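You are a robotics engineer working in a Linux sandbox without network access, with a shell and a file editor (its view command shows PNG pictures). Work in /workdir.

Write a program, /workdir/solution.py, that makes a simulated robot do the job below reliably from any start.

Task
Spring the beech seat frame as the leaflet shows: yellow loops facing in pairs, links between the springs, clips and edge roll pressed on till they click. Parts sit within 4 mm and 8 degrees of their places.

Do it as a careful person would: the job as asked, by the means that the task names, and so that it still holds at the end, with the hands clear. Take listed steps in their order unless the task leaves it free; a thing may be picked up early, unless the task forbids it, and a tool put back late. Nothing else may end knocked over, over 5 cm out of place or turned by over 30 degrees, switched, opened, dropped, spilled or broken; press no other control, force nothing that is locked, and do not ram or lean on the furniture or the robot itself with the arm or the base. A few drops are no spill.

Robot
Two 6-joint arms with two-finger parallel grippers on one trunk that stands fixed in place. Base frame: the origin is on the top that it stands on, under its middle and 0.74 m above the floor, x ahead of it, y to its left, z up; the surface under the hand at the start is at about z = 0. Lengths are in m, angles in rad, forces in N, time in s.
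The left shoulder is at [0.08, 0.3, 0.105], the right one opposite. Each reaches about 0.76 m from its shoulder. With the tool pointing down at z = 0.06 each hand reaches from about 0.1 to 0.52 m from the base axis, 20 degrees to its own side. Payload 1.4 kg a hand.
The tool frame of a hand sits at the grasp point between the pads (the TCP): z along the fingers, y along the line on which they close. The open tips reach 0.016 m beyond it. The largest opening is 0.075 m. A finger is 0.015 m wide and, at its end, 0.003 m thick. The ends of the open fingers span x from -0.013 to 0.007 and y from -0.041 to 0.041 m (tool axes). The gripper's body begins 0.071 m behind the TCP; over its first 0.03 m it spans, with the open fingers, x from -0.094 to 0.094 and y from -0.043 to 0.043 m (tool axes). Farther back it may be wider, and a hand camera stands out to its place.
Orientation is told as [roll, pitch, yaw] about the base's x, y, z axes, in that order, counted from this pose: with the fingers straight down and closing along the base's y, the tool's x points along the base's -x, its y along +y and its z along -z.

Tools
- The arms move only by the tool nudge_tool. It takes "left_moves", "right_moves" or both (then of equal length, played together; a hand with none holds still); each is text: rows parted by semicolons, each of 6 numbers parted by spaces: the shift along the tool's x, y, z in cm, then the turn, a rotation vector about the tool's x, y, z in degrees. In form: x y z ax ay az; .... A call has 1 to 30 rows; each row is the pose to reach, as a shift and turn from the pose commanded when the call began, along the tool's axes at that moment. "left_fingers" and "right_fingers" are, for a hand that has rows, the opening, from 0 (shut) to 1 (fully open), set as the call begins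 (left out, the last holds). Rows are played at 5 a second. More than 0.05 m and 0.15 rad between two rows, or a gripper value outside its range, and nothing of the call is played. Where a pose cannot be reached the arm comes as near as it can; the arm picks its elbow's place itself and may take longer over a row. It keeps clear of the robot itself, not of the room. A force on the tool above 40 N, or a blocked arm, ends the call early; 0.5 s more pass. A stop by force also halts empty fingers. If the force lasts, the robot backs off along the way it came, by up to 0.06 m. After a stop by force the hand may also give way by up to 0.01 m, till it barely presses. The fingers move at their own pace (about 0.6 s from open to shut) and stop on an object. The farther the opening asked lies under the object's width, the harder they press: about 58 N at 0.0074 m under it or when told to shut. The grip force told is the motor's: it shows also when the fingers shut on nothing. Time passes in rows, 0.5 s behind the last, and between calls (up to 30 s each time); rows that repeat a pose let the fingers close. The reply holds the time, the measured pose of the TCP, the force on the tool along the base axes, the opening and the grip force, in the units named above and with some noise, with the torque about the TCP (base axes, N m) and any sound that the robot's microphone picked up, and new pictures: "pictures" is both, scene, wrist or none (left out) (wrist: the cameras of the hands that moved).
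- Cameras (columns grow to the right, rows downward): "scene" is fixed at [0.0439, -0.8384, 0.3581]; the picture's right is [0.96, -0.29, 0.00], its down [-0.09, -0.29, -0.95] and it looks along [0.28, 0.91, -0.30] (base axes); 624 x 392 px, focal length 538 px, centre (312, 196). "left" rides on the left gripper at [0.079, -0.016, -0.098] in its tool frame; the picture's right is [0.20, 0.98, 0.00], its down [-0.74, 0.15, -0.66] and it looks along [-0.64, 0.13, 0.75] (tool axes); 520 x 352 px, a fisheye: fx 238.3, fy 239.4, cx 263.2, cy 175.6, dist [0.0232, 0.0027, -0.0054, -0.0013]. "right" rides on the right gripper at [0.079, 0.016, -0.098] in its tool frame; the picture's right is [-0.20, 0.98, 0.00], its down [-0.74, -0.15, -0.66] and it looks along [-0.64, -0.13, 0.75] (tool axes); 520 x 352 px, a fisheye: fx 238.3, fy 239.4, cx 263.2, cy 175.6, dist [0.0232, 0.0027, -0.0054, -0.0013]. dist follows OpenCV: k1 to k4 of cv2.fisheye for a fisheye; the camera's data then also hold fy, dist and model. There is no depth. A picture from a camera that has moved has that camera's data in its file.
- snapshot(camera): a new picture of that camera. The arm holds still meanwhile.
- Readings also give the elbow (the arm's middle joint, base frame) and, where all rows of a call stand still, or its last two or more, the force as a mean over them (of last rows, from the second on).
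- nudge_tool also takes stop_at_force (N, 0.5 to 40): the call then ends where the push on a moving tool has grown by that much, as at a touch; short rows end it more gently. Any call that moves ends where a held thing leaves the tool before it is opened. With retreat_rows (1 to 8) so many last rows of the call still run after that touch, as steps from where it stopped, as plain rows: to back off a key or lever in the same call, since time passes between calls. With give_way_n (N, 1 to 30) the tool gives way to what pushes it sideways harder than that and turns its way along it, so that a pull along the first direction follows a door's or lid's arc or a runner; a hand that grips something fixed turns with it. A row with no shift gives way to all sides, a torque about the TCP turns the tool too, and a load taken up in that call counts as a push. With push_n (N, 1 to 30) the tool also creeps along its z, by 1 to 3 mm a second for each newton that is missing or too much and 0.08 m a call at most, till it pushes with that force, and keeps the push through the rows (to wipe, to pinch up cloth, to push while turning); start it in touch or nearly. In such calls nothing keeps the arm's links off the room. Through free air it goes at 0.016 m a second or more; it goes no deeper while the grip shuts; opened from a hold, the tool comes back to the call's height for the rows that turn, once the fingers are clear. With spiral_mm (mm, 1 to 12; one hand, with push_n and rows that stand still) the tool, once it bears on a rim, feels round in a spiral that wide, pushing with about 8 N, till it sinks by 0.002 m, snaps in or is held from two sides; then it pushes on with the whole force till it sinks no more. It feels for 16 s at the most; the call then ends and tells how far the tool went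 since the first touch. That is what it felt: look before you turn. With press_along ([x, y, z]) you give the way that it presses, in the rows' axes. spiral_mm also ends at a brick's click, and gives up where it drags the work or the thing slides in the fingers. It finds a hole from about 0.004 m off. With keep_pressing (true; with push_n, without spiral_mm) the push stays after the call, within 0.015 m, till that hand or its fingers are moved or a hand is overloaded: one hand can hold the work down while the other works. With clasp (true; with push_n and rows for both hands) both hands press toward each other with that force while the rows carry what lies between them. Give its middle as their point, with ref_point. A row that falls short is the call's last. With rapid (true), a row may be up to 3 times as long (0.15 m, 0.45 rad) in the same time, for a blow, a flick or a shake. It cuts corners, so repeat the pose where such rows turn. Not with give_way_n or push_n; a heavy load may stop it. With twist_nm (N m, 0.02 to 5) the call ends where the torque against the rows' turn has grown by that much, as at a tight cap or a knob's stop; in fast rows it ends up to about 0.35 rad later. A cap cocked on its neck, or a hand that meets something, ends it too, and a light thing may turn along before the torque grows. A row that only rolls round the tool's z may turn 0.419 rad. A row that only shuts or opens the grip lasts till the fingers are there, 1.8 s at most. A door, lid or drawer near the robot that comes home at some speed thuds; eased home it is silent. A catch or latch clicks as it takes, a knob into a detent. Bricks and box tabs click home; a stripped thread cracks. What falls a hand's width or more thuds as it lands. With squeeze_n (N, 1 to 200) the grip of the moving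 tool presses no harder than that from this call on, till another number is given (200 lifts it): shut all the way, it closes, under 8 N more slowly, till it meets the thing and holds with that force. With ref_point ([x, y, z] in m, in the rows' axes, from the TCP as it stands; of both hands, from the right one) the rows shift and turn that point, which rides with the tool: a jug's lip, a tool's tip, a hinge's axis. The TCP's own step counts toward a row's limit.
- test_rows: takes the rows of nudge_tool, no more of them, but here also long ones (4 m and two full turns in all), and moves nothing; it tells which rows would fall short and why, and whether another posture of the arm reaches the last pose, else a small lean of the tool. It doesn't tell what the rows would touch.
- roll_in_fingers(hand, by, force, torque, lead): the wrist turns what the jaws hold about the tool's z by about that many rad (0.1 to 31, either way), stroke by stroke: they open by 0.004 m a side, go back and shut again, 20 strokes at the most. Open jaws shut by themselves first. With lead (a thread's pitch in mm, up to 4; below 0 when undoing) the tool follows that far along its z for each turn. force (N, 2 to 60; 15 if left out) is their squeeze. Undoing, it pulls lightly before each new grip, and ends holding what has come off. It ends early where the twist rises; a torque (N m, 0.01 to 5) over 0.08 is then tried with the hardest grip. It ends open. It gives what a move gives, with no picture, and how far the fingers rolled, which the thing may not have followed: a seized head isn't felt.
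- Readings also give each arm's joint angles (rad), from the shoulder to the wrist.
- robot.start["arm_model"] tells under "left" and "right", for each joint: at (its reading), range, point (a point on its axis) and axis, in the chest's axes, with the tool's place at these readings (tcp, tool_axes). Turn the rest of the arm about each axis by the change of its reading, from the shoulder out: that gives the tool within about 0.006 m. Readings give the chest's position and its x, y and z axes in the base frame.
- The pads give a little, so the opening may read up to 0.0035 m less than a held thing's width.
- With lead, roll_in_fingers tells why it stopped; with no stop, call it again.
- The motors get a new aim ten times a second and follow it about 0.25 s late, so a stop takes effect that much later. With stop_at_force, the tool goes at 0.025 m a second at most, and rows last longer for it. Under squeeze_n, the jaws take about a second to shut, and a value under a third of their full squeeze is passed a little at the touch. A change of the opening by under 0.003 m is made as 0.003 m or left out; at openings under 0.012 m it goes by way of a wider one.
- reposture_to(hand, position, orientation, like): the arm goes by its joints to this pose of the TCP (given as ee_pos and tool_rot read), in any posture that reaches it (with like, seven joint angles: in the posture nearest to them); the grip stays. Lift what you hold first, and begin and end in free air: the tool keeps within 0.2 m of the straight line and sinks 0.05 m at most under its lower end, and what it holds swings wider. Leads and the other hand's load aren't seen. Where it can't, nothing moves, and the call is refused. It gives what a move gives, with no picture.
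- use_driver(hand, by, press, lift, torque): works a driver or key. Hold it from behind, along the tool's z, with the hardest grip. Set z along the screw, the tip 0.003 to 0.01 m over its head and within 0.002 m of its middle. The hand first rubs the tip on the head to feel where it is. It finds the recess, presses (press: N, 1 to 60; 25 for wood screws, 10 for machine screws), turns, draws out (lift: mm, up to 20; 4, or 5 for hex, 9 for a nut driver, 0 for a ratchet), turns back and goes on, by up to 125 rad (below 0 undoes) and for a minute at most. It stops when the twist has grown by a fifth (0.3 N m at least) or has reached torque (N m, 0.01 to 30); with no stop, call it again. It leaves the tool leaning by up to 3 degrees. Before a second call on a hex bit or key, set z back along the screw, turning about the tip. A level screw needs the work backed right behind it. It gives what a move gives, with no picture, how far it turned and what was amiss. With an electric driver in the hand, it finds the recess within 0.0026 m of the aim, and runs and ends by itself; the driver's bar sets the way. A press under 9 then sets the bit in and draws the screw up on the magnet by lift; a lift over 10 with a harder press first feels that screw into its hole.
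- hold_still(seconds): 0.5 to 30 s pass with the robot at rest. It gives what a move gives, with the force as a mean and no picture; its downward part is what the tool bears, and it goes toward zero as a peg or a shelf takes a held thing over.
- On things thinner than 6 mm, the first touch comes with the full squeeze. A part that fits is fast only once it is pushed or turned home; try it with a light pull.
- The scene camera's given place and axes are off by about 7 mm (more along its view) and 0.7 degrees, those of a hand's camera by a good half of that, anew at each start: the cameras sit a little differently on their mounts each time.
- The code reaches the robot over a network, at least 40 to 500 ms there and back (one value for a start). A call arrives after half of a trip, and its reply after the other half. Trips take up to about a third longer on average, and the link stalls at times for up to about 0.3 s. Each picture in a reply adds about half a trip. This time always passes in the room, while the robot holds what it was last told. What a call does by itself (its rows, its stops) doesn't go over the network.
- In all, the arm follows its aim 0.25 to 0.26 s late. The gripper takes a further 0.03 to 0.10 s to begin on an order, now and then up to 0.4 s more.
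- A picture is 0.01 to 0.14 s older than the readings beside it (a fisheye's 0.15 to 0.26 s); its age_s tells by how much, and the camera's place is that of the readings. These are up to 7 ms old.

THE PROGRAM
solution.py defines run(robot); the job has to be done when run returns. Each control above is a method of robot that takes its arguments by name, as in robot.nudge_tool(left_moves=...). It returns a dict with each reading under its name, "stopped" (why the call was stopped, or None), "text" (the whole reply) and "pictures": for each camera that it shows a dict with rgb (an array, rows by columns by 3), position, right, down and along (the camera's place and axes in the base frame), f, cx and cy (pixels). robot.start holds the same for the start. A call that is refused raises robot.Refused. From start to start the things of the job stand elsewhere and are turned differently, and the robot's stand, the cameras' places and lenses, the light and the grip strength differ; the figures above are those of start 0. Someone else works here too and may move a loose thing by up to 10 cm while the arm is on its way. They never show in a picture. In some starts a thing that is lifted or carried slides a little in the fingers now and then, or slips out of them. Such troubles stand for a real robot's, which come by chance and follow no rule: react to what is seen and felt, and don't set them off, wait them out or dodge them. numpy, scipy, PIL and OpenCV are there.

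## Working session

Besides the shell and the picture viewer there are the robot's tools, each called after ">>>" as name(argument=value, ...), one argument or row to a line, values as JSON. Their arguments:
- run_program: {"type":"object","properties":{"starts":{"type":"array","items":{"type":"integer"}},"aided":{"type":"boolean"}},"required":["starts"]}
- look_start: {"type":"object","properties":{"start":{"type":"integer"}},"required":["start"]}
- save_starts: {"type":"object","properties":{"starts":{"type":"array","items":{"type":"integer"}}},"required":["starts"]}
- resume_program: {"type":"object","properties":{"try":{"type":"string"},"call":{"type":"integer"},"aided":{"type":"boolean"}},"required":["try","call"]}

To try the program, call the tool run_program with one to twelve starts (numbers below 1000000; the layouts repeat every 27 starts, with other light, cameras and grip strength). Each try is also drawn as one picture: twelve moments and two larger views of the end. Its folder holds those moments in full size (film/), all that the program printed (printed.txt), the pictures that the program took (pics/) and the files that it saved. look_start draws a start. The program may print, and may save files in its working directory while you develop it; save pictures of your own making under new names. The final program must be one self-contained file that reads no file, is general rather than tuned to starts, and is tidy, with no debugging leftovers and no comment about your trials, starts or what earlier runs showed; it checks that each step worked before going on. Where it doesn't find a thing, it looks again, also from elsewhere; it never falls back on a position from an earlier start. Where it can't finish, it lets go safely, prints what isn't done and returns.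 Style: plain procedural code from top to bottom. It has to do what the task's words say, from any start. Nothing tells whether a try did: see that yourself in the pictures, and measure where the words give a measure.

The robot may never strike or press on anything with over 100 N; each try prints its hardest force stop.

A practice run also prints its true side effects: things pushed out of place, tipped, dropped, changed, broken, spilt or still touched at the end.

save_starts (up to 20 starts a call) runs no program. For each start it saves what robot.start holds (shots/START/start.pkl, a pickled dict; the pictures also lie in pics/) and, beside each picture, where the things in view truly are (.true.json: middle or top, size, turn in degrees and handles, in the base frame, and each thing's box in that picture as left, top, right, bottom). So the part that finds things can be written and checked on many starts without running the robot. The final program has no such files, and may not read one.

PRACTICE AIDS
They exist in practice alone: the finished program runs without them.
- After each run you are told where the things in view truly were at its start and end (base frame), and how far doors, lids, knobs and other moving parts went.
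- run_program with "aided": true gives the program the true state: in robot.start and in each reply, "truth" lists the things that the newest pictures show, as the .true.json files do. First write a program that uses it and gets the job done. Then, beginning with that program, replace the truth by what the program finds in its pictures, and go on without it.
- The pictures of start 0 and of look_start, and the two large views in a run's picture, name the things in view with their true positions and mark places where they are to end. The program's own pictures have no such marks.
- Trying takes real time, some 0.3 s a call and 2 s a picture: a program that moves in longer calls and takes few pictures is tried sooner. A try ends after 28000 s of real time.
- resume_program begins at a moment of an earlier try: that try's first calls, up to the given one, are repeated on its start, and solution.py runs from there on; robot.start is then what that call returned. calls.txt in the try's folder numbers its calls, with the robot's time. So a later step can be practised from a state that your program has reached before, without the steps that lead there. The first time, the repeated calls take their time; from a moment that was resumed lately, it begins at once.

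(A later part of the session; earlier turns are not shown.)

>>> run_program(
  starts=[199,203,204,205,206,207,208,209,210,211,212,213],
)

```text
start 199: the program ran to its end; ended at 991 s after 394 calls; force stops 0; side effects: none; picture: runs/054_start199/film.png
truly, at the start (base frame, m): beech seat frame middle [0.384, 0.225, 0.022], turned -85.0 degrees; zigzag spring middle [0.146, 0.545, 0.01], turned 29.0 degrees; zigzag spring middle [0.301, 0.598, 0.01], turned -2.0 degrees; zigzag spring middle [0.395, 0.576, 0.01], turned 11.0 degrees; zigzag spring middle [0.545, 0.567, 0.01], turned 163.0 degrees; spring link middle [0.416, -0.053, 0.01], turned -107.0 degrees; spring link middle [0.444, -0.195, 0.01], turned -68.0 degrees; spring link middle [0.526, -0.047, 0.01], turned -112.0 degrees; spring link middle [0.606, -0.175, 0.01], turned -65.0 degrees; spring clip middle [0.258, -0.094, 0.019], turned -80.0 degrees; spring clip middle [0.266, -0.14, 0.019], turned -80.0 degrees; spring clip middle [0.274, -0.185, 0.019], turned -80.0 degrees; spring clip middle [0.281, -0.23, 0.019], turned -80.0 degrees; spring clip middle [0.313, -0.085, 0.019], turned -80.0 degrees; spring clip middle [0.321, -0.13, 0.019], turned -80.0 degrees; spring clip middle [0.329, -0.176, 0.019], turned -80.0 degrees
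truly, at the end (base frame, m): beech seat frame middle [0.384, 0.225, 0.022], turned -85.0 degrees; zigzag spring middle [0.386, 0.318, 0.038], turned -85.0 degrees; zigzag spring middle [0.396, 0.195, 0.038], turned -86.0 degrees; zigzag spring middle [0.391, 0.257, 0.038], turned 95.0 degrees; zigzag spring middle [0.401, 0.135, 0.038], turned 95.0 degrees; spring link middle [0.389, 0.287, 0.048], turned -85.0 degrees; spring link middle [0.418, 0.228, 0.048], turned 94.0 degrees; spring link middle [0.397, 0.166, 0.048], turned -85.0 degrees; spring link middle [0.368, 0.223, 0.048], turned -85.0 degrees; spring clip middle [0.496, 0.329, 0.031], turned -85.0 degrees; spring clip middle [0.282, 0.248, 0.031], turned 94.0 degrees; spring clip middle [0.507, 0.205, 0.031], turned -86.0 degrees; spring clip middle [0.293, 0.124, 0.031], turned -85.0 degrees; spring clip middle [0.501, 0.267, 0.031], turned -85.0 degrees; spring clip middle [0.276, 0.309, 0.031], turned 95.0 degrees; spring clip middle [0.512, 0.143, 0.031], turned -85.0 degrees

start 203: the program ran to its end; ended at 1049 s after 393 calls; force stops 0; side effects: none; picture: runs/054_start203/film.png
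truly, at the start (base frame, m): beech seat frame middle [0.395, 0.076, 0.022], turned -97.0 degrees; zigzag spring middle [0.165, 0.319, 0.01], turned -4.0 degrees; zigzag spring middle [0.274, 0.443, 0.01], turned -14.0 degrees; zigzag spring middle [0.408, 0.411, 0.01], turned 5.0 degrees; zigzag spring middle [0.508, 0.434, 0.01], turned -1.0 degrees; spring link middle [0.41, -0.24, 0.01], turned 18.0 degrees; spring link middle [0.529, -0.362, 0.01], turned -94.0 degrees; spring link middle [0.529, -0.234, 0.01], turned -72.0 degrees; spring link middle [0.629, -0.317, 0.01], turned -103.0 degrees; spring clip middle [0.267, -0.256, 0.019], turned -88.0 degrees; spring clip middle [0.269, -0.302, 0.019], turned -88.0 degrees; spring clip middle [0.27, -0.348, 0.019], turned -88.0 degrees; spring clip middle [0.272, -0.394, 0.019], turned -88.0 degrees; spring clip middle [0.323, -0.254, 0.019], turned -88.0 degrees; spring clip middle [0.325, -0.3, 0.019], turned -88.0 degrees; spring clip middle [0.326, -0.346, 0.019], turned -88.0 degrees
truly, at the end (base frame, m): beech seat frame middle [0.395, 0.076, 0.022], turned -97.0 degrees; zigzag spring middle [0.393, -0.018, 0.038], turned 83.0 degrees; zigzag spring middle [0.415, 0.167, 0.038], turned -97.0 degrees; zigzag spring middle [0.401, 0.045, 0.038], turned -97.0 degrees; zigzag spring middle [0.407, 0.104, 0.038], turned 84.0 degrees; spring link middle [0.412, 0.136, 0.048], turned 83.0 degrees; spring link middle [0.429, 0.071, 0.048], turned 84.0 degrees; spring link middle [0.397, 0.014, 0.048], turned 83.0 degrees; spring link middle [0.378, 0.079, 0.048], turned -96.0 degrees; spring clip middle [0.291, 0.057, 0.031], turned -96.0 degrees; spring clip middle [0.284, -0.005, 0.031], turned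 -97.0 degrees; spring clip middle [0.299, 0.118, 0.031], turned 83.0 degrees; spring clip middle [0.503, -0.031, 0.031], turned -97.0 degrees; spring clip middle [0.525, 0.154, 0.031], turned -97.0 degrees; spring clip middle [0.518, 0.092, 0.031], turned -97.0 degrees; spring clip middle [0.51, 0.03, 0.031], turned -97.0 degrees

start 204: the program ran to its end; ended at 1007 s after 408 calls; force stops 0; side effects: none; picture: runs/054_start204/film.png
truly, at the start (base frame, m): beech seat frame middle [0.304, 0.156, 0.022], turned 5.0 degrees; zigzag spring middle [0.163, 0.454, 0.01], turned 6.0 degrees; zigzag spring middle [0.288, 0.489, 0.01], turned -6.0 degrees; zigzag spring middle [0.394, 0.46, 0.01], turned -6.0 degrees; zigzag spring middle [0.515, 0.47, 0.01], turned -27.0 degrees; spring link middle [0.428, -0.199, 0.01], turned -34.0 degrees; spring link middle [0.414, -0.287, 0.01], turned -129.0 degrees; spring link middle [0.506, -0.079, 0.01], turned -91.0 degrees; spring link middle [0.498, -0.188, 0.01], turned -75.0 degrees; spring clip middle [0.275, -0.186, 0.019], turned -110.0 degrees; spring clip middle [0.26, -0.229, 0.019], turned -110.0 degrees; spring clip middle [0.244, -0.272, 0.019], turned -110.0 degrees; spring clip middle [0.228, -0.315, 0.019], turned -110.0 degrees; spring clip middle [0.328, -0.205, 0.019], turned -110.0 degrees; spring clip middle [0.312, -0.248, 0.019], turned -110.0 degrees; spring clip middle [0.297, -0.291, 0.019], turned -110.0 degrees
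truly, at the end (base frame, m): beech seat frame middle [0.304, 0.156, 0.022], turned 5.0 degrees; zigzag spring middle [0.275, 0.164, 0.038], turned -176.0 degrees; zigzag spring middle [0.333, 0.169, 0.038], turned 5.0 degrees; zigzag spring middle [0.212, 0.159, 0.038], turned 5.0 degrees; zigzag spring middle [0.396, 0.174, 0.038], turned -175.0 degrees; spring link middle [0.306, 0.14, 0.048], turned 5.0 degrees; spring link middle [0.244, 0.162, 0.048], turned 5.0 degrees; spring link middle [0.304, 0.191, 0.048], turned -175.0 degrees; spring link middle [0.365, 0.171, 0.048], turned -175.0 degrees; spring clip middle [0.262, 0.273, 0.031], turned -175.0 degrees; spring clip middle [0.386, 0.284, 0.031], turned 5.0 degrees; spring clip middle [0.405, 0.064, 0.031], turned -175.0 degrees; spring clip middle [0.201, 0.268, 0.031], turned -175.0 degrees; spring clip middle [0.324, 0.279, 0.031], turned -175.0 degrees; spring clip middle [0.344, 0.059, 0.031], turned 5.0 degrees; spring clip middle [0.282, 0.053, 0.031], turned 5.0 degrees

start 205: the program ran to its end; ended at 1214 s after 453 calls; force stops 0; side effects: none; picture: runs/054_start205/film.png
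truly, at the start (base frame, m): beech seat frame middle [0.423, 0.12, 0.022], turned -93.0 degrees; zigzag spring middle [0.207, 0.461, 0.01], turned -28.0 degrees; zigzag spring middle [0.355, 0.5, 0.01], turned 0.0 degrees; zigzag spring middle [0.433, 0.479, 0.01], turned -1.0 degrees; zigzag spring middle [0.526, 0.447, 0.01], turned 1.0 degrees; spring link middle [0.527, -0.196, 0.01], turned -89.0 degrees; spring link middle [0.543, -0.284, 0.01], turned -109.0 degrees; spring link middle [0.431, -0.237, 0.01], turned -82.0 degrees; spring link middle [0.598, -0.202, 0.01], turned -109.0 degrees; spring clip middle [0.273, -0.22, 0.019], turned -80.0 degrees; spring clip middle [0.281, -0.265, 0.019], turned -80.0 degrees; spring clip middle [0.288, -0.311, 0.019], turned -80.0 degrees; spring clip middle [0.296, -0.356, 0.019], turned -80.0 degrees; spring clip middle [0.328, -0.21, 0.019], turned -80.0 degrees; spring clip middle [0.336, -0.256, 0.019], turned -80.0 degrees; spring clip middle [0.344, -0.301, 0.019], turned -80.0 degrees
truly, at the end (base frame, m): beech seat frame middle [0.423, 0.12, 0.022], turned -93.0 degrees; zigzag spring middle [0.428, 0.027, 0.038], turned 87.0 degrees; zigzag spring middle [0.437, 0.212, 0.038], turned -93.0 degrees; zigzag spring middle [0.431, 0.089, 0.038], turned -93.0 degrees; zigzag spring middle [0.434, 0.149, 0.038], turned 87.0 degrees; spring link middle [0.458, 0.118, 0.048], turned 88.0 degrees; spring link middle [0.409, 0.121, 0.048], turned -93.0 degrees; spring link middle [0.43, 0.059, 0.048], turned -93.0 degrees; spring link middle [0.434, 0.18, 0.048], turned -93.0 degrees; spring clip middle [0.327, 0.218, 0.031], turned -93.0 degrees; spring clip middle [0.324, 0.156, 0.031], turned 87.0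 degrees; spring clip middle [0.321, 0.094, 0.031], turned -93.0 degrees; spring clip middle [0.318, 0.032, 0.031], turned -93.0 degrees; spring clip middle [0.544, 0.146, 0.031], turned -93.0 degrees; spring clip middle [0.541, 0.084, 0.031], turned -93.0 degrees; spring clip middle [0.547, 0.208, 0.031], turned -93.0 degrees

start 206: the program ran to its end; ended at 1043 s after 398 calls; force stops 0; side effects: none; picture: runs/054_start206/film.png
truly, at the start (base frame, m): beech seat frame middle [0.335, 0.223, 0.022], turned -170.0 degrees; zigzag spring middle [0.246, 0.531, 0.01], turned -15.0 degrees; zigzag spring middle [0.355, 0.576, 0.01], turned 1.0 degrees; zigzag spring middle [0.419, 0.565, 0.01], turned 0.0 degrees; zigzag spring middle [0.493, 0.561, 0.01], turned -1.0 degrees; spring link middle [0.392, -0.07, 0.01], turned 107.0 degrees; spring link middle [0.409, -0.203, 0.01], turned -99.0 degrees; spring link middle [0.549, -0.106, 0.01], turned -65.0 degrees; spring link middle [0.481, -0.198, 0.01], turned -90.0 degrees; spring clip middle [0.127, -0.068, 0.019], turned -65.0 degrees; spring clip middle [0.147, -0.11, 0.019], turned -65.0 degrees; spring clip middle [0.167, -0.151, 0.019], turned -65.0 degrees; spring clip middle [0.186, -0.193, 0.019], turned -65.0 degrees; spring clip middle [0.178, -0.044, 0.019], turned -65.0 degrees; spring clip middle [0.198, -0.086, 0.019], turned -65.0 degrees; spring clip middle [0.217, -0.127, 0.019], turned -65.0 degrees
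truly, at the end (base frame, m): beech seat frame middle [0.335, 0.223, 0.022], turned -170.0 degrees; zigzag spring middle [0.307, 0.207, 0.038], turned -170.0 degrees; zigzag spring middle [0.245, 0.197, 0.038], turned 10.0 degrees; zigzag spring middle [0.428, 0.23, 0.038], turned -170.0 degrees; zigzag spring middle [0.366, 0.218, 0.038], turned 9.0 degrees; spring link middle [0.397, 0.223, 0.048], turned -169.0 degrees; spring link middle [0.276, 0.202, 0.048], turned 9.0 degrees; spring link middle [0.341, 0.187, 0.048], turned 10.0 degrees; spring link middle [0.332, 0.236, 0.048], turned 10.0 degrees; spring clip middle [0.226, 0.306, 0.031], turned -170.0 degrees; spring clip middle [0.409, 0.338, 0.031], turned 10.0 degrees; spring clip middle [0.447, 0.12, 0.031], turned 10.0 degrees; spring clip middle [0.386, 0.11, 0.031], turned 10.0 degrees; spring clip middle [0.348, 0.327, 0.031], turned 10.0 degrees; spring clip middle [0.287, 0.316, 0.031], turned 10.0 degrees; spring clip middle [0.325, 0.099, 0.031], turned 10.0 degrees

start 207: the program ran to its end; ended at 925 s after 372 calls; force stops 0; side effects: none; picture: runs/054_start207/film.png
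truly, at the start (base frame, m): beech seat frame middle [0.336, 0.138, 0.022], turned -91.0 degrees; zigzag spring middle [0.269, 0.482, 0.01], turned -4.0 degrees; zigzag spring middle [0.349, 0.482, 0.01], turned 0.0 degrees; zigzag spring middle [0.433, 0.451, 0.01], turned 0.0 degrees; zigzag spring middle [0.507, 0.444, 0.01], turned -5.0 degrees; spring link middle [0.409, -0.17, 0.01], turned -76.0 degrees; spring link middle [0.567, -0.238, 0.01], turned -82.0 degrees; spring link middle [0.535, -0.105, 0.01], turned 72.0 degrees; spring link middle [0.437, -0.337, 0.01], turned -80.0 degrees; spring clip middle [0.193, -0.172, 0.019], turned -66.0 degrees; spring clip middle [0.212, -0.214, 0.019], turned -66.0 degrees; spring clip middle [0.231, -0.256, 0.019], turned -66.0 degrees; spring clip middle [0.25, -0.298, 0.019], turned -66.0 degrees; spring clip middle [0.245, -0.149, 0.019], turned -66.0 degrees; spring clip middle [0.263, -0.191, 0.019], turned -66.0 degrees; spring clip middle [0.282, -0.233, 0.019], turned -66.0 degrees
truly, at the end (base frame, m): beech seat frame middle [0.336, 0.138, 0.022], turned -91.0 degrees; zigzag spring middle [0.346, 0.108, 0.038], turned -92.0 degrees; zigzag spring middle [0.347, 0.229, 0.038], turned -91.0 degrees; zigzag spring middle [0.347, 0.168, 0.038], turned 89.0 degrees; zigzag spring middle [0.344, 0.044, 0.038], turned 89.0 degrees; spring link middle [0.345, 0.197, 0.048], turned -90.0 degrees; spring link middle [0.32, 0.138, 0.048], turned -91.0 degrees; spring link middle [0.37, 0.136, 0.048], turned 89.0 degrees; spring link middle [0.345, 0.076, 0.048], turned 89.0 degrees; spring clip middle [0.237, 0.232, 0.031], turned -91.0 degrees; spring clip middle [0.456, 0.167, 0.031], turned -91.0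 degrees; spring clip middle [0.236, 0.17, 0.031], turned 90.0 degrees; spring clip middle [0.235, 0.108, 0.031], turned 90.0 degrees; spring clip middle [0.457, 0.229, 0.031], turned -91.0 degrees; spring clip middle [0.456, 0.105, 0.031], turned -91.0 degrees; spring clip middle [0.455, 0.043, 0.031], turned -90.0 degrees

start 208: the program ran to its end; ended at 1055 s after 402 calls; force stops 0; side effects: none; picture: runs/054_start208/film.png
truly, at the start (base frame, m): beech seat frame middle [0.397, 0.236, 0.022], turned -92.0 degrees; zigzag spring middle [0.188, 0.496, 0.01], turned 3.0 degrees; zigzag spring middle [0.329, 0.547, 0.01], turned -175.0 degrees; zigzag spring middle [0.403, 0.575, 0.01], turned -1.0 degrees; zigzag spring middle [0.516, 0.563, 0.01], turned -1.0 degrees; spring link middle [0.377, -0.111, 0.01], turned -95.0 degrees; spring link middle [0.446, -0.175, 0.01], turned -92.0 degrees; spring link middle [0.553, -0.106, 0.01], turned -79.0 degrees; spring link middle [0.421, -0.257, 0.01], turned 150.0 degrees; spring clip middle [0.217, -0.101, 0.019], turned -83.0 degrees; spring clip middle [0.222, -0.147, 0.019], turned -83.0 degrees; spring clip middle [0.228, -0.192, 0.019], turned -83.0 degrees; spring clip middle [0.233, -0.238, 0.019], turned -83.0 degrees; spring clip middle [0.273, -0.094, 0.019], turned -83.0 degrees; spring clip middle [0.278, -0.14, 0.019], turned -83.0 degrees; spring clip middle [0.284, -0.186, 0.019], turned -83.0 degrees
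truly, at the end (base frame, m): beech seat frame middle [0.397, 0.236, 0.022], turned -92.0 degrees; zigzag spring middle [0.41, 0.329, 0.038], turned -92.0 degrees; zigzag spring middle [0.406, 0.205, 0.038], turned -91.0 degrees; zigzag spring middle [0.405, 0.145, 0.038], turned 88.0 degrees; zigzag spring middle [0.409, 0.267, 0.038], turned 88.0 degrees; spring link middle [0.409, 0.299, 0.048], turned 88.0 degrees; spring link middle [0.407, 0.176, 0.048], turned -92.0 degrees; spring link middle [0.431, 0.235, 0.048], turned 88.0 degrees; spring link middle [0.382, 0.237, 0.048], turned 88.0 degrees; spring clip middle [0.518, 0.263, 0.031], turned -92.0 degrees; spring clip middle [0.516, 0.201, 0.031], turned -92.0 degrees; spring clip middle [0.298, 0.27, 0.031], turned -92.0 degrees; spring clip middle [0.514, 0.139, 0.031], turned -92.0 degrees; spring clip middle [0.521, 0.325, 0.031], turned -92.0 degrees; spring clip middle [0.296, 0.208, 0.031], turned 88.0 degrees; spring clip middle [0.3, 0.332, 0.031], turned 88.0 degrees

start 209: the program ran to its end; ended at 1059 s after 389 calls; force stops 0; side effects: none; picture: runs/054_start209/film.png
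truly, at the start (base frame, m): beech seat frame middle [0.331, 0.212, 0.022], turned -173.0 degrees; zigzag spring middle [0.101, 0.529, 0.01], turned 7.0 degrees; zigzag spring middle [0.248, 0.561, 0.01], turned 27.0 degrees; zigzag spring middle [0.374, 0.6, 0.01], turned 1.0 degrees; zigzag spring middle [0.46, 0.585, 0.01], turned 8.0 degrees; spring link middle [0.353, -0.092, 0.01], turned -98.0 degrees; spring link middle [0.515, -0.133, 0.01], turned 72.0 degrees; spring link middle [0.424, -0.071, 0.01], turned 133.0 degrees; spring link middle [0.44, -0.232, 0.01], turned -112.0 degrees; spring clip middle [0.16, -0.071, 0.019], turned -72.0 degrees; spring clip middle [0.174, -0.115, 0.019], turned -72.0 degrees; spring clip middle [0.188, -0.159, 0.019], turned -72.0 degrees; spring clip middle [0.202, -0.203, 0.019], turned -72.0 degrees; spring clip middle [0.213, -0.054, 0.019], turned -72.0 degrees; spring clip middle [0.227, -0.098, 0.019], turned -72.0 degrees; spring clip middle [0.241, -0.142, 0.019], turned -72.0 degrees
truly, at the end (base frame, m): beech seat frame middle [0.33, 0.212, 0.022], turned -173.0 degrees; zigzag spring middle [0.424, 0.213, 0.038], turned -174.0 degrees; zigzag spring middle [0.3, 0.199, 0.038], turned -174.0 degrees; zigzag spring middle [0.362, 0.206, 0.038], turned 6.0 degrees; zigzag spring middle [0.24, 0.192, 0.038], turned 7.0 degrees; spring link middle [0.27, 0.195, 0.048], turned 7.0 degrees; spring link middle [0.328, 0.227, 0.048], turned 7.0 degrees; spring link middle [0.392, 0.209, 0.048], turned -172.0 degrees; spring link middle [0.334, 0.178, 0.048], turned 7.0 degrees; spring clip middle [0.375, 0.096, 0.031], turned 7.0 degrees; spring clip middle [0.288, 0.308, 0.031], turned 6.0 degrees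; spring clip middle [0.226, 0.301, 0.031], turned -174.0 degrees; spring clip middle [0.437, 0.103, 0.031], turned 7.0 degrees; spring clip middle [0.411, 0.322, 0.031], turned 7.0 degrees; spring clip middle [0.35, 0.315, 0.031], turned 7.0 degrees; spring clip middle [0.313, 0.089, 0.031], turned 7.0 degrees

start 210: the program ran to its end; ended at 954 s after 385 calls; force stops 0; side effects: none; picture: runs/054_start210/film.png
truly, at the start (base frame, m): beech seat frame middle [0.339, 0.043, 0.022], turned -77.0 degrees; zigzag spring middle [0.156, 0.362, 0.01], turned -178.0 degrees; zigzag spring middle [0.273, 0.368, 0.01], turned 7.0 degrees; zigzag spring middle [0.39, 0.377, 0.01], turned -1.0 degrees; zigzag spring middle [0.515, 0.407, 0.01], turned -171.0 degrees; spring link middle [0.542, -0.26, 0.01], turned -72.0 degrees; spring link middle [0.364, -0.274, 0.01], turned 52.0 degrees; spring link middle [0.467, -0.257, 0.01], turned -74.0 degrees; spring link middle [0.486, -0.372, 0.01], turned -124.0 degrees; spring clip middle [0.18, -0.255, 0.019], turned -79.0 degrees; spring clip middle [0.188, -0.3, 0.019], turned -79.0 degrees; spring clip middle [0.197, -0.346, 0.019], turned -79.0 degrees; spring clip middle [0.205, -0.391, 0.019], turned -79.0 degrees; spring clip middle [0.235, -0.245, 0.019], turned -79.0 degrees; spring clip middle [0.243, -0.29, 0.019], turned -79.0 degrees; spring clip middle [0.252, -0.335, 0.019], turned -79.0 degrees
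truly, at the end (base frame, m): beech seat frame middle [0.339, 0.043, 0.022], turned -77.0 degrees; zigzag spring middle [0.369, -0.044, 0.038], turned 103.0 degrees; zigzag spring middle [0.354, 0.016, 0.038], turned -77.0 degrees; zigzag spring middle [0.327, 0.136, 0.038], turned -77.0 degrees; zigzag spring middle [0.341, 0.075, 0.038], turned 103.0 degrees; spring link middle [0.372, 0.05, 0.048], turned 103.0 degrees; spring link middle [0.334, 0.106, 0.048], turned 103.0 degrees; spring link middle [0.324, 0.039, 0.048], turned -78.0 degrees; spring link middle [0.361, -0.015, 0.048], turned -77.0 degrees; spring clip middle [0.234, 0.051, 0.031], turned 102.0 degrees; spring clip middle [0.449, 0.1, 0.031], turned 103.0 degrees; spring clip middle [0.477, -0.021, 0.031], turned -77.0 degrees; spring clip middle [0.248, -0.009, 0.031], turned -77.0 degrees; spring clip middle [0.436, 0.16, 0.031], turned -78.0 degrees; spring clip middle [0.262, -0.07, 0.031], turned -77.0 degrees; spring clip middle [0.221, 0.112, 0.031], turned -77.0 degrees

start 211: the program ran to its end; ended at 927 s after 359 calls; force stops 0; side effects: none; picture: runs/054_start211/film.png
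truly, at the start (base frame, m): beech seat frame middle [0.359, 0.123, 0.022], turned -96.0 degrees; zigzag spring middle [0.178, 0.459, 0.01], turned 12.0 degrees; zigzag spring middle [0.331, 0.478, 0.01], turned -14.0 degrees; zigzag spring middle [0.428, 0.507, 0.01], turned -3.0 degrees; zigzag spring middle [0.505, 0.491, 0.01], turned 4.0 degrees; spring link middle [0.407, -0.148, 0.01], turned -25.0 degrees; spring link middle [0.392, -0.285, 0.01], turned -91.0 degrees; spring link middle [0.556, -0.185, 0.01], turned -60.0 degrees; spring link middle [0.483, -0.295, 0.01], turned -110.0 degrees; spring clip middle [0.213, -0.16, 0.019], turned -79.0 degrees; spring clip middle [0.222, -0.205, 0.019], turned -79.0 degrees; spring clip middle [0.231, -0.25, 0.019], turned -79.0 degrees; spring clip middle [0.24, -0.295, 0.019], turned -79.0 degrees; spring clip middle [0.267, -0.149, 0.019], turned -79.0 degrees; spring clip middle [0.276, -0.194, 0.019], turned -79.0 degrees; spring clip middle [0.286, -0.239, 0.019], turned -79.0 degrees
truly, at the end (base frame, m): beech seat frame middle [0.359, 0.123, 0.022], turned -96.0 degrees; zigzag spring middle [0.378, 0.213, 0.038], turned -96.0 degrees; zigzag spring middle [0.361, 0.03, 0.038], turned 84.0 degrees; zigzag spring middle [0.367, 0.091, 0.038], turned -96.0 degrees; zigzag spring middle [0.373, 0.15, 0.038], turned 83.0 degrees; spring link middle [0.376, 0.181, 0.048], turned -95.0 degrees; spring link middle [0.365, 0.061, 0.048], turned 84.0 degrees; spring link middle [0.396, 0.118, 0.048], turned 84.0 degrees; spring link middle [0.346, 0.122, 0.048], turned -96.0 degrees; spring clip middle [0.269, 0.225, 0.031], turned -95.0 degrees; spring clip middle [0.482, 0.142, 0.031], turned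 -96.0 degrees; spring clip middle [0.257, 0.102, 0.031], turned 84.0 degrees; spring clip middle [0.263, 0.164, 0.031], turned 84.0 degrees; spring clip middle [0.488, 0.203, 0.031], turned -96.0 degrees; spring clip middle [0.476, 0.08, 0.031], turned -96.0 degrees; spring clip middle [0.25, 0.04, 0.031], turned -96.0 degrees

start 212: the program ran to its end; ended at 1102 s after 389 calls; force stops 0; side effects: none; picture: runs/054_start212/film.png
truly, at the start (base frame, m): beech seat frame middle [0.308, 0.186, 0.022], turned -80.0 degrees; zigzag spring middle [0.253, 0.502, 0.01], turned 7.0 degrees; zigzag spring middle [0.348, 0.507, 0.01], turned -1.0 degrees; zigzag spring middle [0.426, 0.536, 0.01], turned -1.0 degrees; zigzag spring middle [0.498, 0.55, 0.01], turned 0.0 degrees; spring link middle [0.351, -0.108, 0.01], turned -72.0 degrees; spring link middle [0.392, -0.24, 0.01], turned -55.0 degrees; spring link middle [0.594, -0.121, 0.01], turned -116.0 degrees; spring link middle [0.512, -0.169, 0.01], turned -75.0 degrees; spring clip middle [0.153, -0.125, 0.019], turned -60.0 degrees; spring clip middle [0.176, -0.165, 0.019], turned -60.0 degrees; spring clip middle [0.199, -0.204, 0.019], turned -60.0 degrees; spring clip middle [0.222, -0.244, 0.019], turned -60.0 degrees; spring clip middle [0.201, -0.097, 0.019], turned -60.0 degrees; spring clip middle [0.224, -0.137, 0.019], turned -60.0 degrees; spring clip middle [0.248, -0.176, 0.019], turned -60.0 degrees
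truly, at the end (base frame, m): beech seat frame middle [0.308, 0.186, 0.022], turned -80.0 degrees; zigzag spring middle [0.302, 0.28, 0.038], turned -80.0 degrees; zigzag spring middle [0.323, 0.158, 0.038], turned -80.0 degrees; zigzag spring middle [0.312, 0.217, 0.038], turned 100.0 degrees; zigzag spring middle [0.333, 0.097, 0.038], turned 100.0 degrees; spring link middle [0.307, 0.248, 0.048], turned -81.0 degrees; spring link middle [0.328, 0.128, 0.048], turned 100.0 degrees; spring link middle [0.34, 0.192, 0.048], turned -79.0 degrees; spring link middle [0.295, 0.184, 0.048], turned -80.0 degrees; spring clip middle [0.432, 0.177, 0.031], turned 100.0 degrees; spring clip middle [0.204, 0.199, 0.031], turned -80.0 degrees; spring clip middle [0.193, 0.26, 0.031], turned -80.0 degrees; spring clip middle [0.215, 0.138, 0.031], turned 100.0 degrees; spring clip middle [0.421, 0.238, 0.031], turned -80.0 degrees; spring clip middle [0.41, 0.299, 0.031], turned -80.0 degrees; spring clip middle [0.443, 0.116, 0.031], turned -80.0 degrees

start 213: the program ran to its end; ended at 969 s after 354 calls; force stops 0; side effects: none; picture: runs/054_start213/film.png
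truly, at the start (base frame, m): beech seat frame middle [0.348, 0.24, 0.022], turned -90.0 degrees; zigzag spring middle [0.178, 0.573, 0.01], turned 0.0 degrees; zigzag spring middle [0.265, 0.59, 0.01], turned -5.0 degrees; zigzag spring middle [0.396, 0.553, 0.01], turned -20.0 degrees; zigzag spring middle [0.508, 0.605, 0.01], turned -1.0 degrees; spring link middle [0.373, -0.067, 0.01], turned -102.0 degrees; spring link middle [0.423, -0.194, 0.01], turned -61.0 degrees; spring link middle [0.522, -0.032, 0.01], turned -94.0 degrees; spring link middle [0.542, -0.2, 0.01], turned -109.0 degrees; spring clip middle [0.194, -0.104, 0.019], turned -79.0 degrees; spring clip middle [0.203, -0.149, 0.019], turned -79.0 degrees; spring clip middle [0.212, -0.194, 0.019], turned -79.0 degrees; spring clip middle [0.22, -0.239, 0.019], turned -79.0 degrees; spring clip middle [0.249, -0.093, 0.019], turned -79.0 degrees; spring clip middle [0.258, -0.138, 0.019], turned -79.0 degrees; spring clip middle [0.267, -0.183, 0.019], turned -79.0 degrees
truly, at the end (base frame, m): beech seat frame middle [0.348, 0.24, 0.022], turned -90.0 degrees; zigzag spring middle [0.357, 0.21, 0.038], turned -90.0 degrees; zigzag spring middle [0.358, 0.334, 0.038], turned -90.0 degrees; zigzag spring middle [0.357, 0.148, 0.038], turned 90.0 degrees; zigzag spring middle [0.358, 0.272, 0.038], turned 90.0 degrees; spring link middle [0.357, 0.302, 0.048], turned -91.0 degrees; spring link middle [0.333, 0.241, 0.048], turned -90.0 degrees; spring link middle [0.383, 0.241, 0.048], turned -91.0 degrees; spring link middle [0.357, 0.178, 0.048], turned -90.0 degrees; spring clip middle [0.468, 0.272, 0.031], turned -90.0 degrees; spring clip middle [0.247, 0.333, 0.031], turned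 90.0 degrees; spring clip middle [0.468, 0.21, 0.031], turned -91.0 degrees; spring clip middle [0.247, 0.209, 0.031], turned -90.0 degrees; spring clip middle [0.468, 0.334, 0.031], turned -90.0 degrees; spring clip middle [0.247, 0.271, 0.031], turned 90.0 degrees; spring clip middle [0.468, 0.148, 0.031], turned -90.0 degrees
```

```bash
cd /workdir; python3 tmp/s1.py $(ls runs | grep ^054); cat tmp/s1.py
```

```text
054_start199 sL0 sL0 sL35!H sL5 sL5?t cER30 cEL30?t cEL25 cL-10 cR25?t cL-5?t cL15 cL10*3?t lR45 lL-5?t l~ER30?t lL15*2?t l~R0?t lL5?t eL10
054_start203 sL15*2 sL5 s~L-30 sL20 sL10 c~R0 cL20 c~R0 cL20 cR35*2 cER25 cR25 cR-10 cR10 cR0 lR35 lR15 lER30*-1!G lER30 lR25 eR10
054_start204 sL0 sL0 s~L15 sL0 sL-10 c~ER5 cL0 cEL35 cL40 cL30 cER20 cR15*2 cR5*2 cR5 l~R0 lL10 lR-10*3 lR-25!slid lR25 eR5p29
054_start205 sL10 sL0 sL10*2 sL10 c~R10 cL15*2 c~R5 cL25 c~R5 cL20!reach cR35*2!stop cEL30 cR-15 cR20 cR5 l~R15!G l~R25!G lR45!H lL-5 lR25 l~R10 lL-10 lR30*2 eR15p29
054_start206 s~L10 sL10 sL0 sL20 sL5?t cEL20?t cEL15 cR15*2?t cL-5?t cL0 cR10?t cL0?t cL0 l~R0 lL15?t lL20 l~R0?t lL10?t lER40?t eL10p29
054_start207 sL0 sL0*2 s~L15 sL5 sL5 cEL25 cEL25 cR25 cER20 cEL15*-1!G cEL15 cEL15 cR-10*2 cR5 lR40 lR20 lER35 lR30 eL5p35
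054_start208 sL0 sL0 sL20*2 sL5?t cEL30?t cEL25 cEL20 cL15 cL-5 cR-10?t cL15?t cL15?t lR40 lL20?t l~R-5?t lL15*-1!G?t l~ER20 lL-5?t lL25?t eL10?t
054_start209 s~L0 sL0 sL0 sL10 sL5?t cEL20?t cL-10 cR15?t cR10 cL0?t cL0 cL0 cL0?t lL15?t lL10 l~R15?t lL10?t l~R0?t lL10?t eL0p29
054_start210 sL10*2 sL0 s~L-35 sL15*2 sL15 c~R-35 cL15 cEL35 cR-35 cER-10*2 cR25*2 cR5 cR-5 cR0 lR20 lR10 lR20 lR10 eR0p29
054_start211 sL5 sL0 sL-20 sL10 cEL25*2 cEL25 cEL15 cER20!reach cR25!reach cEL15 cR-10 cR5 lL30 lR15 lR30 lR25 eR15p29!reach
054_start212 sL0 sL0 s~L15 sL0 sL0?t cL-30?t cEL20*2 cR-15?t cL0?t cL-10 cL10 cR5?t cL0?t lR25 lL15?t lR40?t lR30!H lL0?t eR15?t
054_start213 sL0 sL0 sL30 sL5?t cER25 cEL20?t cEL20 cL-5 cL-5 cR-10*2?t cL10?t cL10?t lR35*2 lL15?t lL-30 lL40 eL0p29
import re,sys,glob
for f in sys.argv[1:]:
    L=open(f'runs/{f}/log.txt').read(); out=[]
    for b in L.split('=====')[1:]:
        h=b.split('\n')[0].split()
        m=re.match(r' (.*) (left|right) cost (\S+) (\w+) width (\S+) lean (\S+)',b)
        al=len(re.findall('ALIGN',b))-1; pr=re.findall(r'PRESS (\d+)',b)
        t=m[1][0]+('' if m[4]=='True' else '~')+('E' if m[5] in('0.032','0.064') else '')+m[2][0].upper()+m[6].replace('-0','0')
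        if al!=1 and not(m[4]=='False' and al<0): t+='*%d'%al
        if pr and pr!=['22']: t+='p'+pr[-1]
        for k,s in (('GRIP FAILED','!G'),('PLACING FAILED','!P'),('NOT HOME','!H'),('LOST','!LOST'),('stopped in','!stop'),('out of reach','!reach'),('SEARCH frame','!Sf'),('SEARCH board','!Sb'),('thud','!thud'),('Traceback','!CRASH')):
            if k in b: t+=s
        if 'SLID' in b: t+='!slid'
        if 'leant' in b: t+='!leant'
        if 'swing tight' in b: t+='?t'
        out.append(t)
    print(f,' '.join(out))
```

View /workdir/runs/054_start205/film.png

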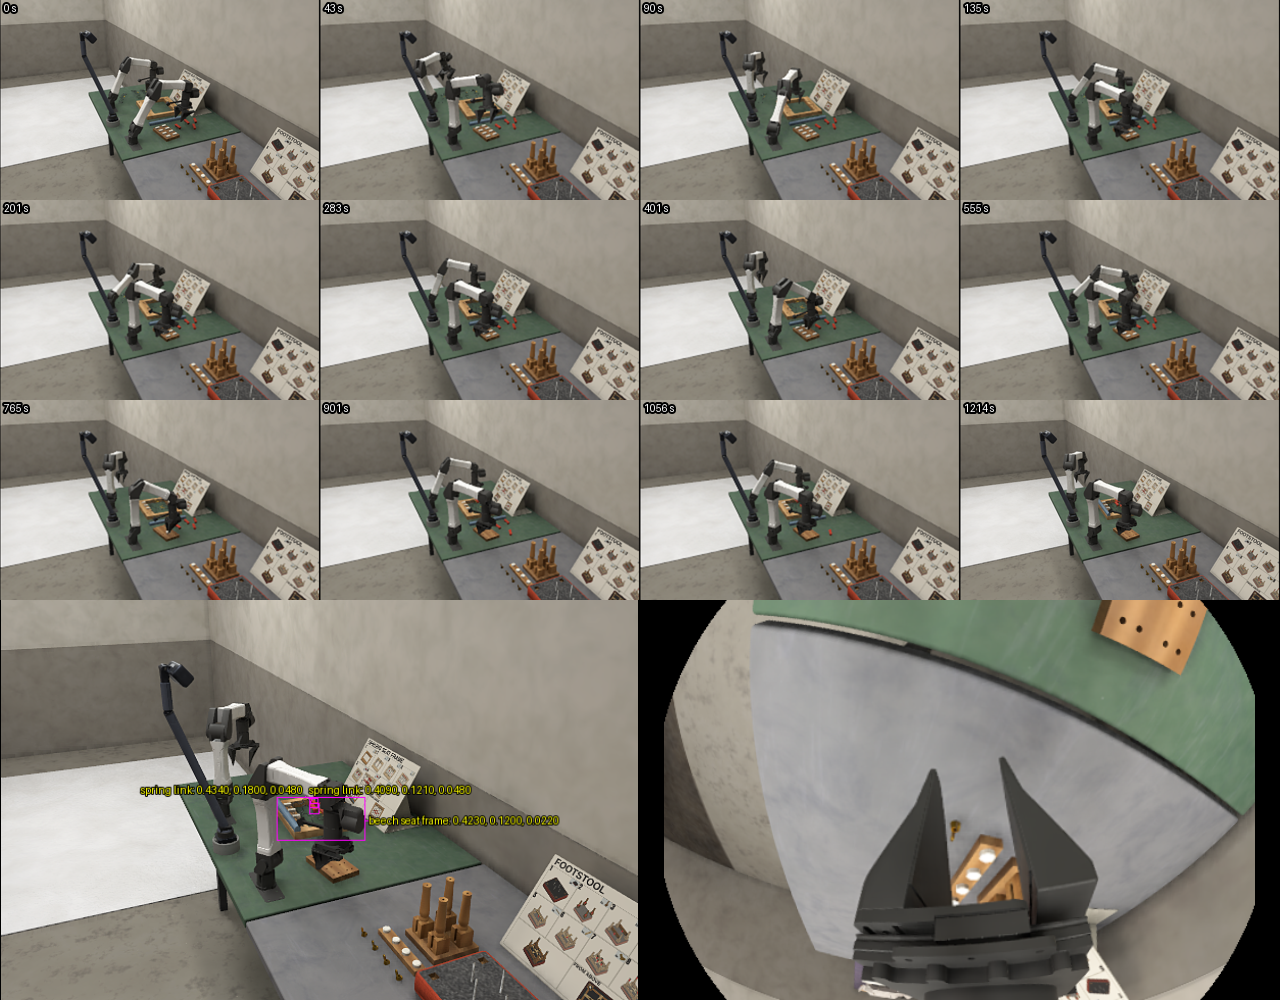

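```bash
cd /workdir && grep -n -B3 -A6 -E "stopped in|out of reach" runs/054_start205/log.txt | sed -E 's/ +/ /g' | cut -c1-260 | head -40; echo; grep -n -B2 -A3 -E "out of reach" runs/054_start211/log.txt | sed -E 's/ +/ /g' | cut -c1-260 | head -30; for s in 199 205 212; do echo $s; grep -B8 -A1 "NOT HOME" runs/054_start$s/log.txt | sed -E 's/ +/ /g' | cut -c1-160; done; grep -B4 "GRIP FAILED" runs/054_start20[3578]/log.txt | sed -E 's/ +/ /g' | cut -c1-170
```

```text
183-[204] TEXT ['heard: snap'] None
184-[204] PRESS 22 [2.35, -1.04, 20.16] z 45.1
185-[205] EASED [-11.0, 4.0, -0.1] z 50.0
186:[206] TEXT ["left hand out of reach, approached as far as the arm can: row 1 (row 1: the arm can't take that pose from this posture; short by 0.0 m and 0.052 rad)"] None
187-[207] ===== clip right cost 2.9 True width 0.016 lean 35 at [-0. 0.] [ 0.351 -0.342 0.199] [0.093 0.1103] 
188-[212] track board 0.88 428 2
189-[212] relocate 0.98 47 [ 0.2 -0. 0.2 0.8 5.8 -1.6]
190-[214] GRIP clip right off [ 0.7 0.5 0.3 -4.9 0.7 0.1] width 0.0147
191-[217] learn right chi 38.9 share 0.89 226
192-[217] held (0.45, 18, [0.1, 0.2, -0.0, -0.6, -5.9, 0.7])
--
197-[221] learn right chi 11.4 share 0.96 193
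198-[221] held (0.62, 16, [0.6, 0.2, 0.1, 0.0, -1.3, 1.0])
199-[221] ALIGN depth 8.3 [ -0.9 0.2 5.7 3. -12.4 -7.8] [-3.6 -0.8]
200:[223] TEXT ['heard: snap', 'stops so far: 1', 'stopped in row 8 (right hand): the arm was blocked; the commanded pose is now the measured one'] stopped in row 8 (right hand): the arm was blocked; the commanded pose is now the measured one
201-[224] TEXT ['stops so far: 1'] None
202-[225] TEXT ['stops so far: 1'] None
203-[226] TEXT ['stops so far: 1'] None
204-[226] ===== clip left cost 2.1 True width 0.032 lean 30 at [0. 0.] [ 0.268 -0.219 0.2 ] [-0.093 -0.1103] 
205-[227] TEXT ['stops so far: 1'] None
206-[228] TEXT ['stops so far: 1'] None

161-[172] PRESS 22 [-1.17, -1.79, 18.46] z 46.5
162-[173] EASED [0.5, -1.3, 3.6] z 50.7
163:[174] TEXT ["right hand out of reach, approached as far as the arm can: row 1 (row 1: the arm can't take that pose from this posture; short by 0.0 m and 0.052 rad)"] None
164-[175] ===== clip right cost 1.1 True width 0.016 lean 25 at [ 0. -0.] [ 0.289 -0.286 -2.938] [0.093 0.1103] 
165-[179] track board 0.85 333 1
166-[179] relocate 1.0 51 [-0.2 -0.1 0.1 -0.4 -4.6 -0.4]
--
175-[188] PRESS 22 [0.77, 1.49, 20.62] z 45.1
176-[189] EASED [6.6, 6.8, 7.4] z 51.8
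177:[190] TEXT ["right hand out of reach, approached as far as the arm can: row 1 (row 1: the arm can't take that pose from this posture; short by 0.0 m and 0.07 rad)"] None
178-[191] ===== clip left cost 1.0 True width 0.032 lean 15 at [-0. -0.] [ 0.207 -0.16 -2.943] [-0.093 -0.1103] 
179-[197] track board 0.97 285 3
180-[197] relocate 0.98 56 [-0.1 0.1 -0. -0.7 0.5 -0.9]
--
311-[348] PRESS 29 [-2.0, -2.29, 24.54] z 43.2
312-[349] EASED [-3.4, -11.0, -1.4] z 52.4
313:[350] TEXT ["right hand out of reach, approached as far as the arm can: row 1 (row 1: the arm can't take that pose from this posture; short by 0.0 m and 0.07 rad)"] None
314-[351] FIND frame
315-[356] no frame 0.62 279
316-[358] learn left chi 2.4 share 0.86 391
199
[80] learn left chi 6.3 share 0.94 222
[80] held (0.58, 90, [0.1, -0.1, -1.0, 1.2, -10.4, 3.9])
[80] ALIGN depth 4.5 [-1. 1.6 0. 0.1 18.5 -6.1] [0. 0.]
[80] CENTRE [ 1.5 1.2 -0. ]
[80] RSS ['224248', '147528']
[81] CENTRE [-0. -0.4 0.3]
[84] learn left chi 2.3 share 0.97 277
[84] relocate 0.82 163 [ 2.9 0.3 0.3 0.2 -13.7 8.6]
[84] NOT HOME
[84] ===== spring left cost 0.0 True width 0.0285 lean 5 at [ 0. -0.] [0.407 0.138 1.669] [0.093 0. ] 
205
[327] no frame 0.28 75
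[327] FIND frame
[328] TEXT ['stops so far: 1'] None
[329] TEXT ['stops so far: 1'] None
[330] TEXT ['stops so far: 1'] None
[331] TEXT ['stops so far: 1'] None
[332] TEXT ['stops so far: 1'] None
[333] learn left chi 3.1 share 0.94 496
[333] NOT HOME
[333] ===== link left cost 0.1 True width 0.018 lean -5 at [-0. 0.] [0.423 0.187 1.544] [-0.062 0. ] 
212
[337] learn right chi 2.4 share 0.91 243
[337] held (0.94, 48, [1.2, -0.3, -0.3, -1.3, -2.2, -2.9])
[337] ALIGN depth 10.0 [-0.8 -1. -1.2 -1. -6.3 3.9] [0. 0.]
[337] CENTRE [ 1.1 -0.6 1.2]
[338] CENTRE [-0.7 -0.3 -2.9]
[339] CENTRE [0.6 0. 0.6]
[342] learn right chi 2.2 share 0.97 262
[342] relocate 0.89 78 [ 1.1 -1.9 0. -3. -7.1 7. ]
[342] NOT HOME
[342] ===== link left cost 0.0 True width 0.018 lean -0 at [-0. 0.] [ 0.285 0.178 -1.391] [ 0. -0.0245] 
runs/054_start203/log.txt-[328] ===== link right cost 3.1 True width 0.064 lean 30 at [0. 0.] [ 0.617 -0.335 1.231] [ 0. -0.0245] 
runs/054_start203/log.txt-[331] track link 0.99 102 4
runs/054_start203/log.txt-[331] tumbled? -0.37
runs/054_start203/log.txt-[332] BLOCKED [ 4.2 0.1 4.7 -0.1 11.4 -2.8]
runs/054_start203/log.txt:[333] GRIP FAILED
--
runs/054_start205/log.txt-[299] sure link [ 0.584 -0.2 -1.839] 10 0.62 0.9
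runs/054_start205/log.txt-[299] ===== link right cost 3.6 False width 0.018 lean 15 at [ 0. -0.] [ 0.532 -0.281 -1.856] [-0.062 0. ] 
runs/054_start205/log.txt-[300] TEXT ['stops so far: 1'] None
runs/054_start205/log.txt-[301] track link 0.0 0 0
runs/054_start205/log.txt:[301] GRIP FAILED
--
runs/054_start205/log.txt-[308] ===== link right cost 3.6 False width 0.018 lean 25 at [-0. 0.] [ 0.582 -0.197 0.995] [-0.062 0. ] 
runs/054_start205/log.txt-[309] TEXT ['stops so far: 1'] None
runs/054_start205/log.txt-[310] track link 0.98 82 10
runs/054_start205/log.txt-[310] tumbled? -0.59
runs/054_start205/log.txt:[310] GRIP FAILED
--
runs/054_start207/log.txt-[190] ===== clip left cost 1.2 True width 0.032 lean 15 at [0. 0.] [ 0.247 -0.147 0.419] [-0.093 0.1103] 
runs/054_start207/log.txt-[196] track board 0.93 361 2
runs/054_start207/log.txt-[196] relocate 1.0 58 [-0. -0.1 -0.1 0.4 -0.4 0.1]
runs/054_start207/log.txt-[197] BLOCKED [ 2.8 -0.6 5.4 0.8 9.5 -2. ]
runs/054_start207/log.txt:[198] GRIP FAILED
--
runs/054_start208/log.txt-[315] ===== link left cost 0.4 True width 0.018 lean 15 at [-0. 0.] [ 0.361 -0.102 -1.297] [ 0. -0.0245] 
runs/054_start208/log.txt-[315] swing tight [ 7.6 21.2 4.5 7. 19.8 3.8 6.6 15.6 3.8]
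runs/054_start208/log.txt-[320] RSS ['244084', '151816']
runs/054_start208/log.txt-[321] track link 0.0 0 0
runs/054_start208/log.txt:[321] GRIP FAILED
```

```bash
cd /workdir && ls runs/054_start211 runs/054_start211/film | head -40; du -sh runs; df -h /workdir | tail -1
```

```text
runs/054_start211:
calls.pkl
calls.txt
film
film.png
log.txt
pics
printed.txt
solution.py

runs/054_start211/film:
00_0s.png
01_28s.png
02_76s.png
03_108s.png
04_161s.png
05_207s.png
06_299s.png
07_378s.png
08_519s.png
09_646s.png
10_848s.png
11_927s.png
11G	runs
/dev/vda        252G   13G   69G  15% /
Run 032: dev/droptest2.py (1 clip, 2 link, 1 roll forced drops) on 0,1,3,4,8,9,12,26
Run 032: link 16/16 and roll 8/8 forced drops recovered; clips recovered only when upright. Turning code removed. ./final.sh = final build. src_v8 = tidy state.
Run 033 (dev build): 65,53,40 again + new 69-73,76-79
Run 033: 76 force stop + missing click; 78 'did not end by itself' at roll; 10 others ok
78: OOM kill in the sandbox (12 procs x ~330 MB) while dumping calls.pkl -> keep memory low
```

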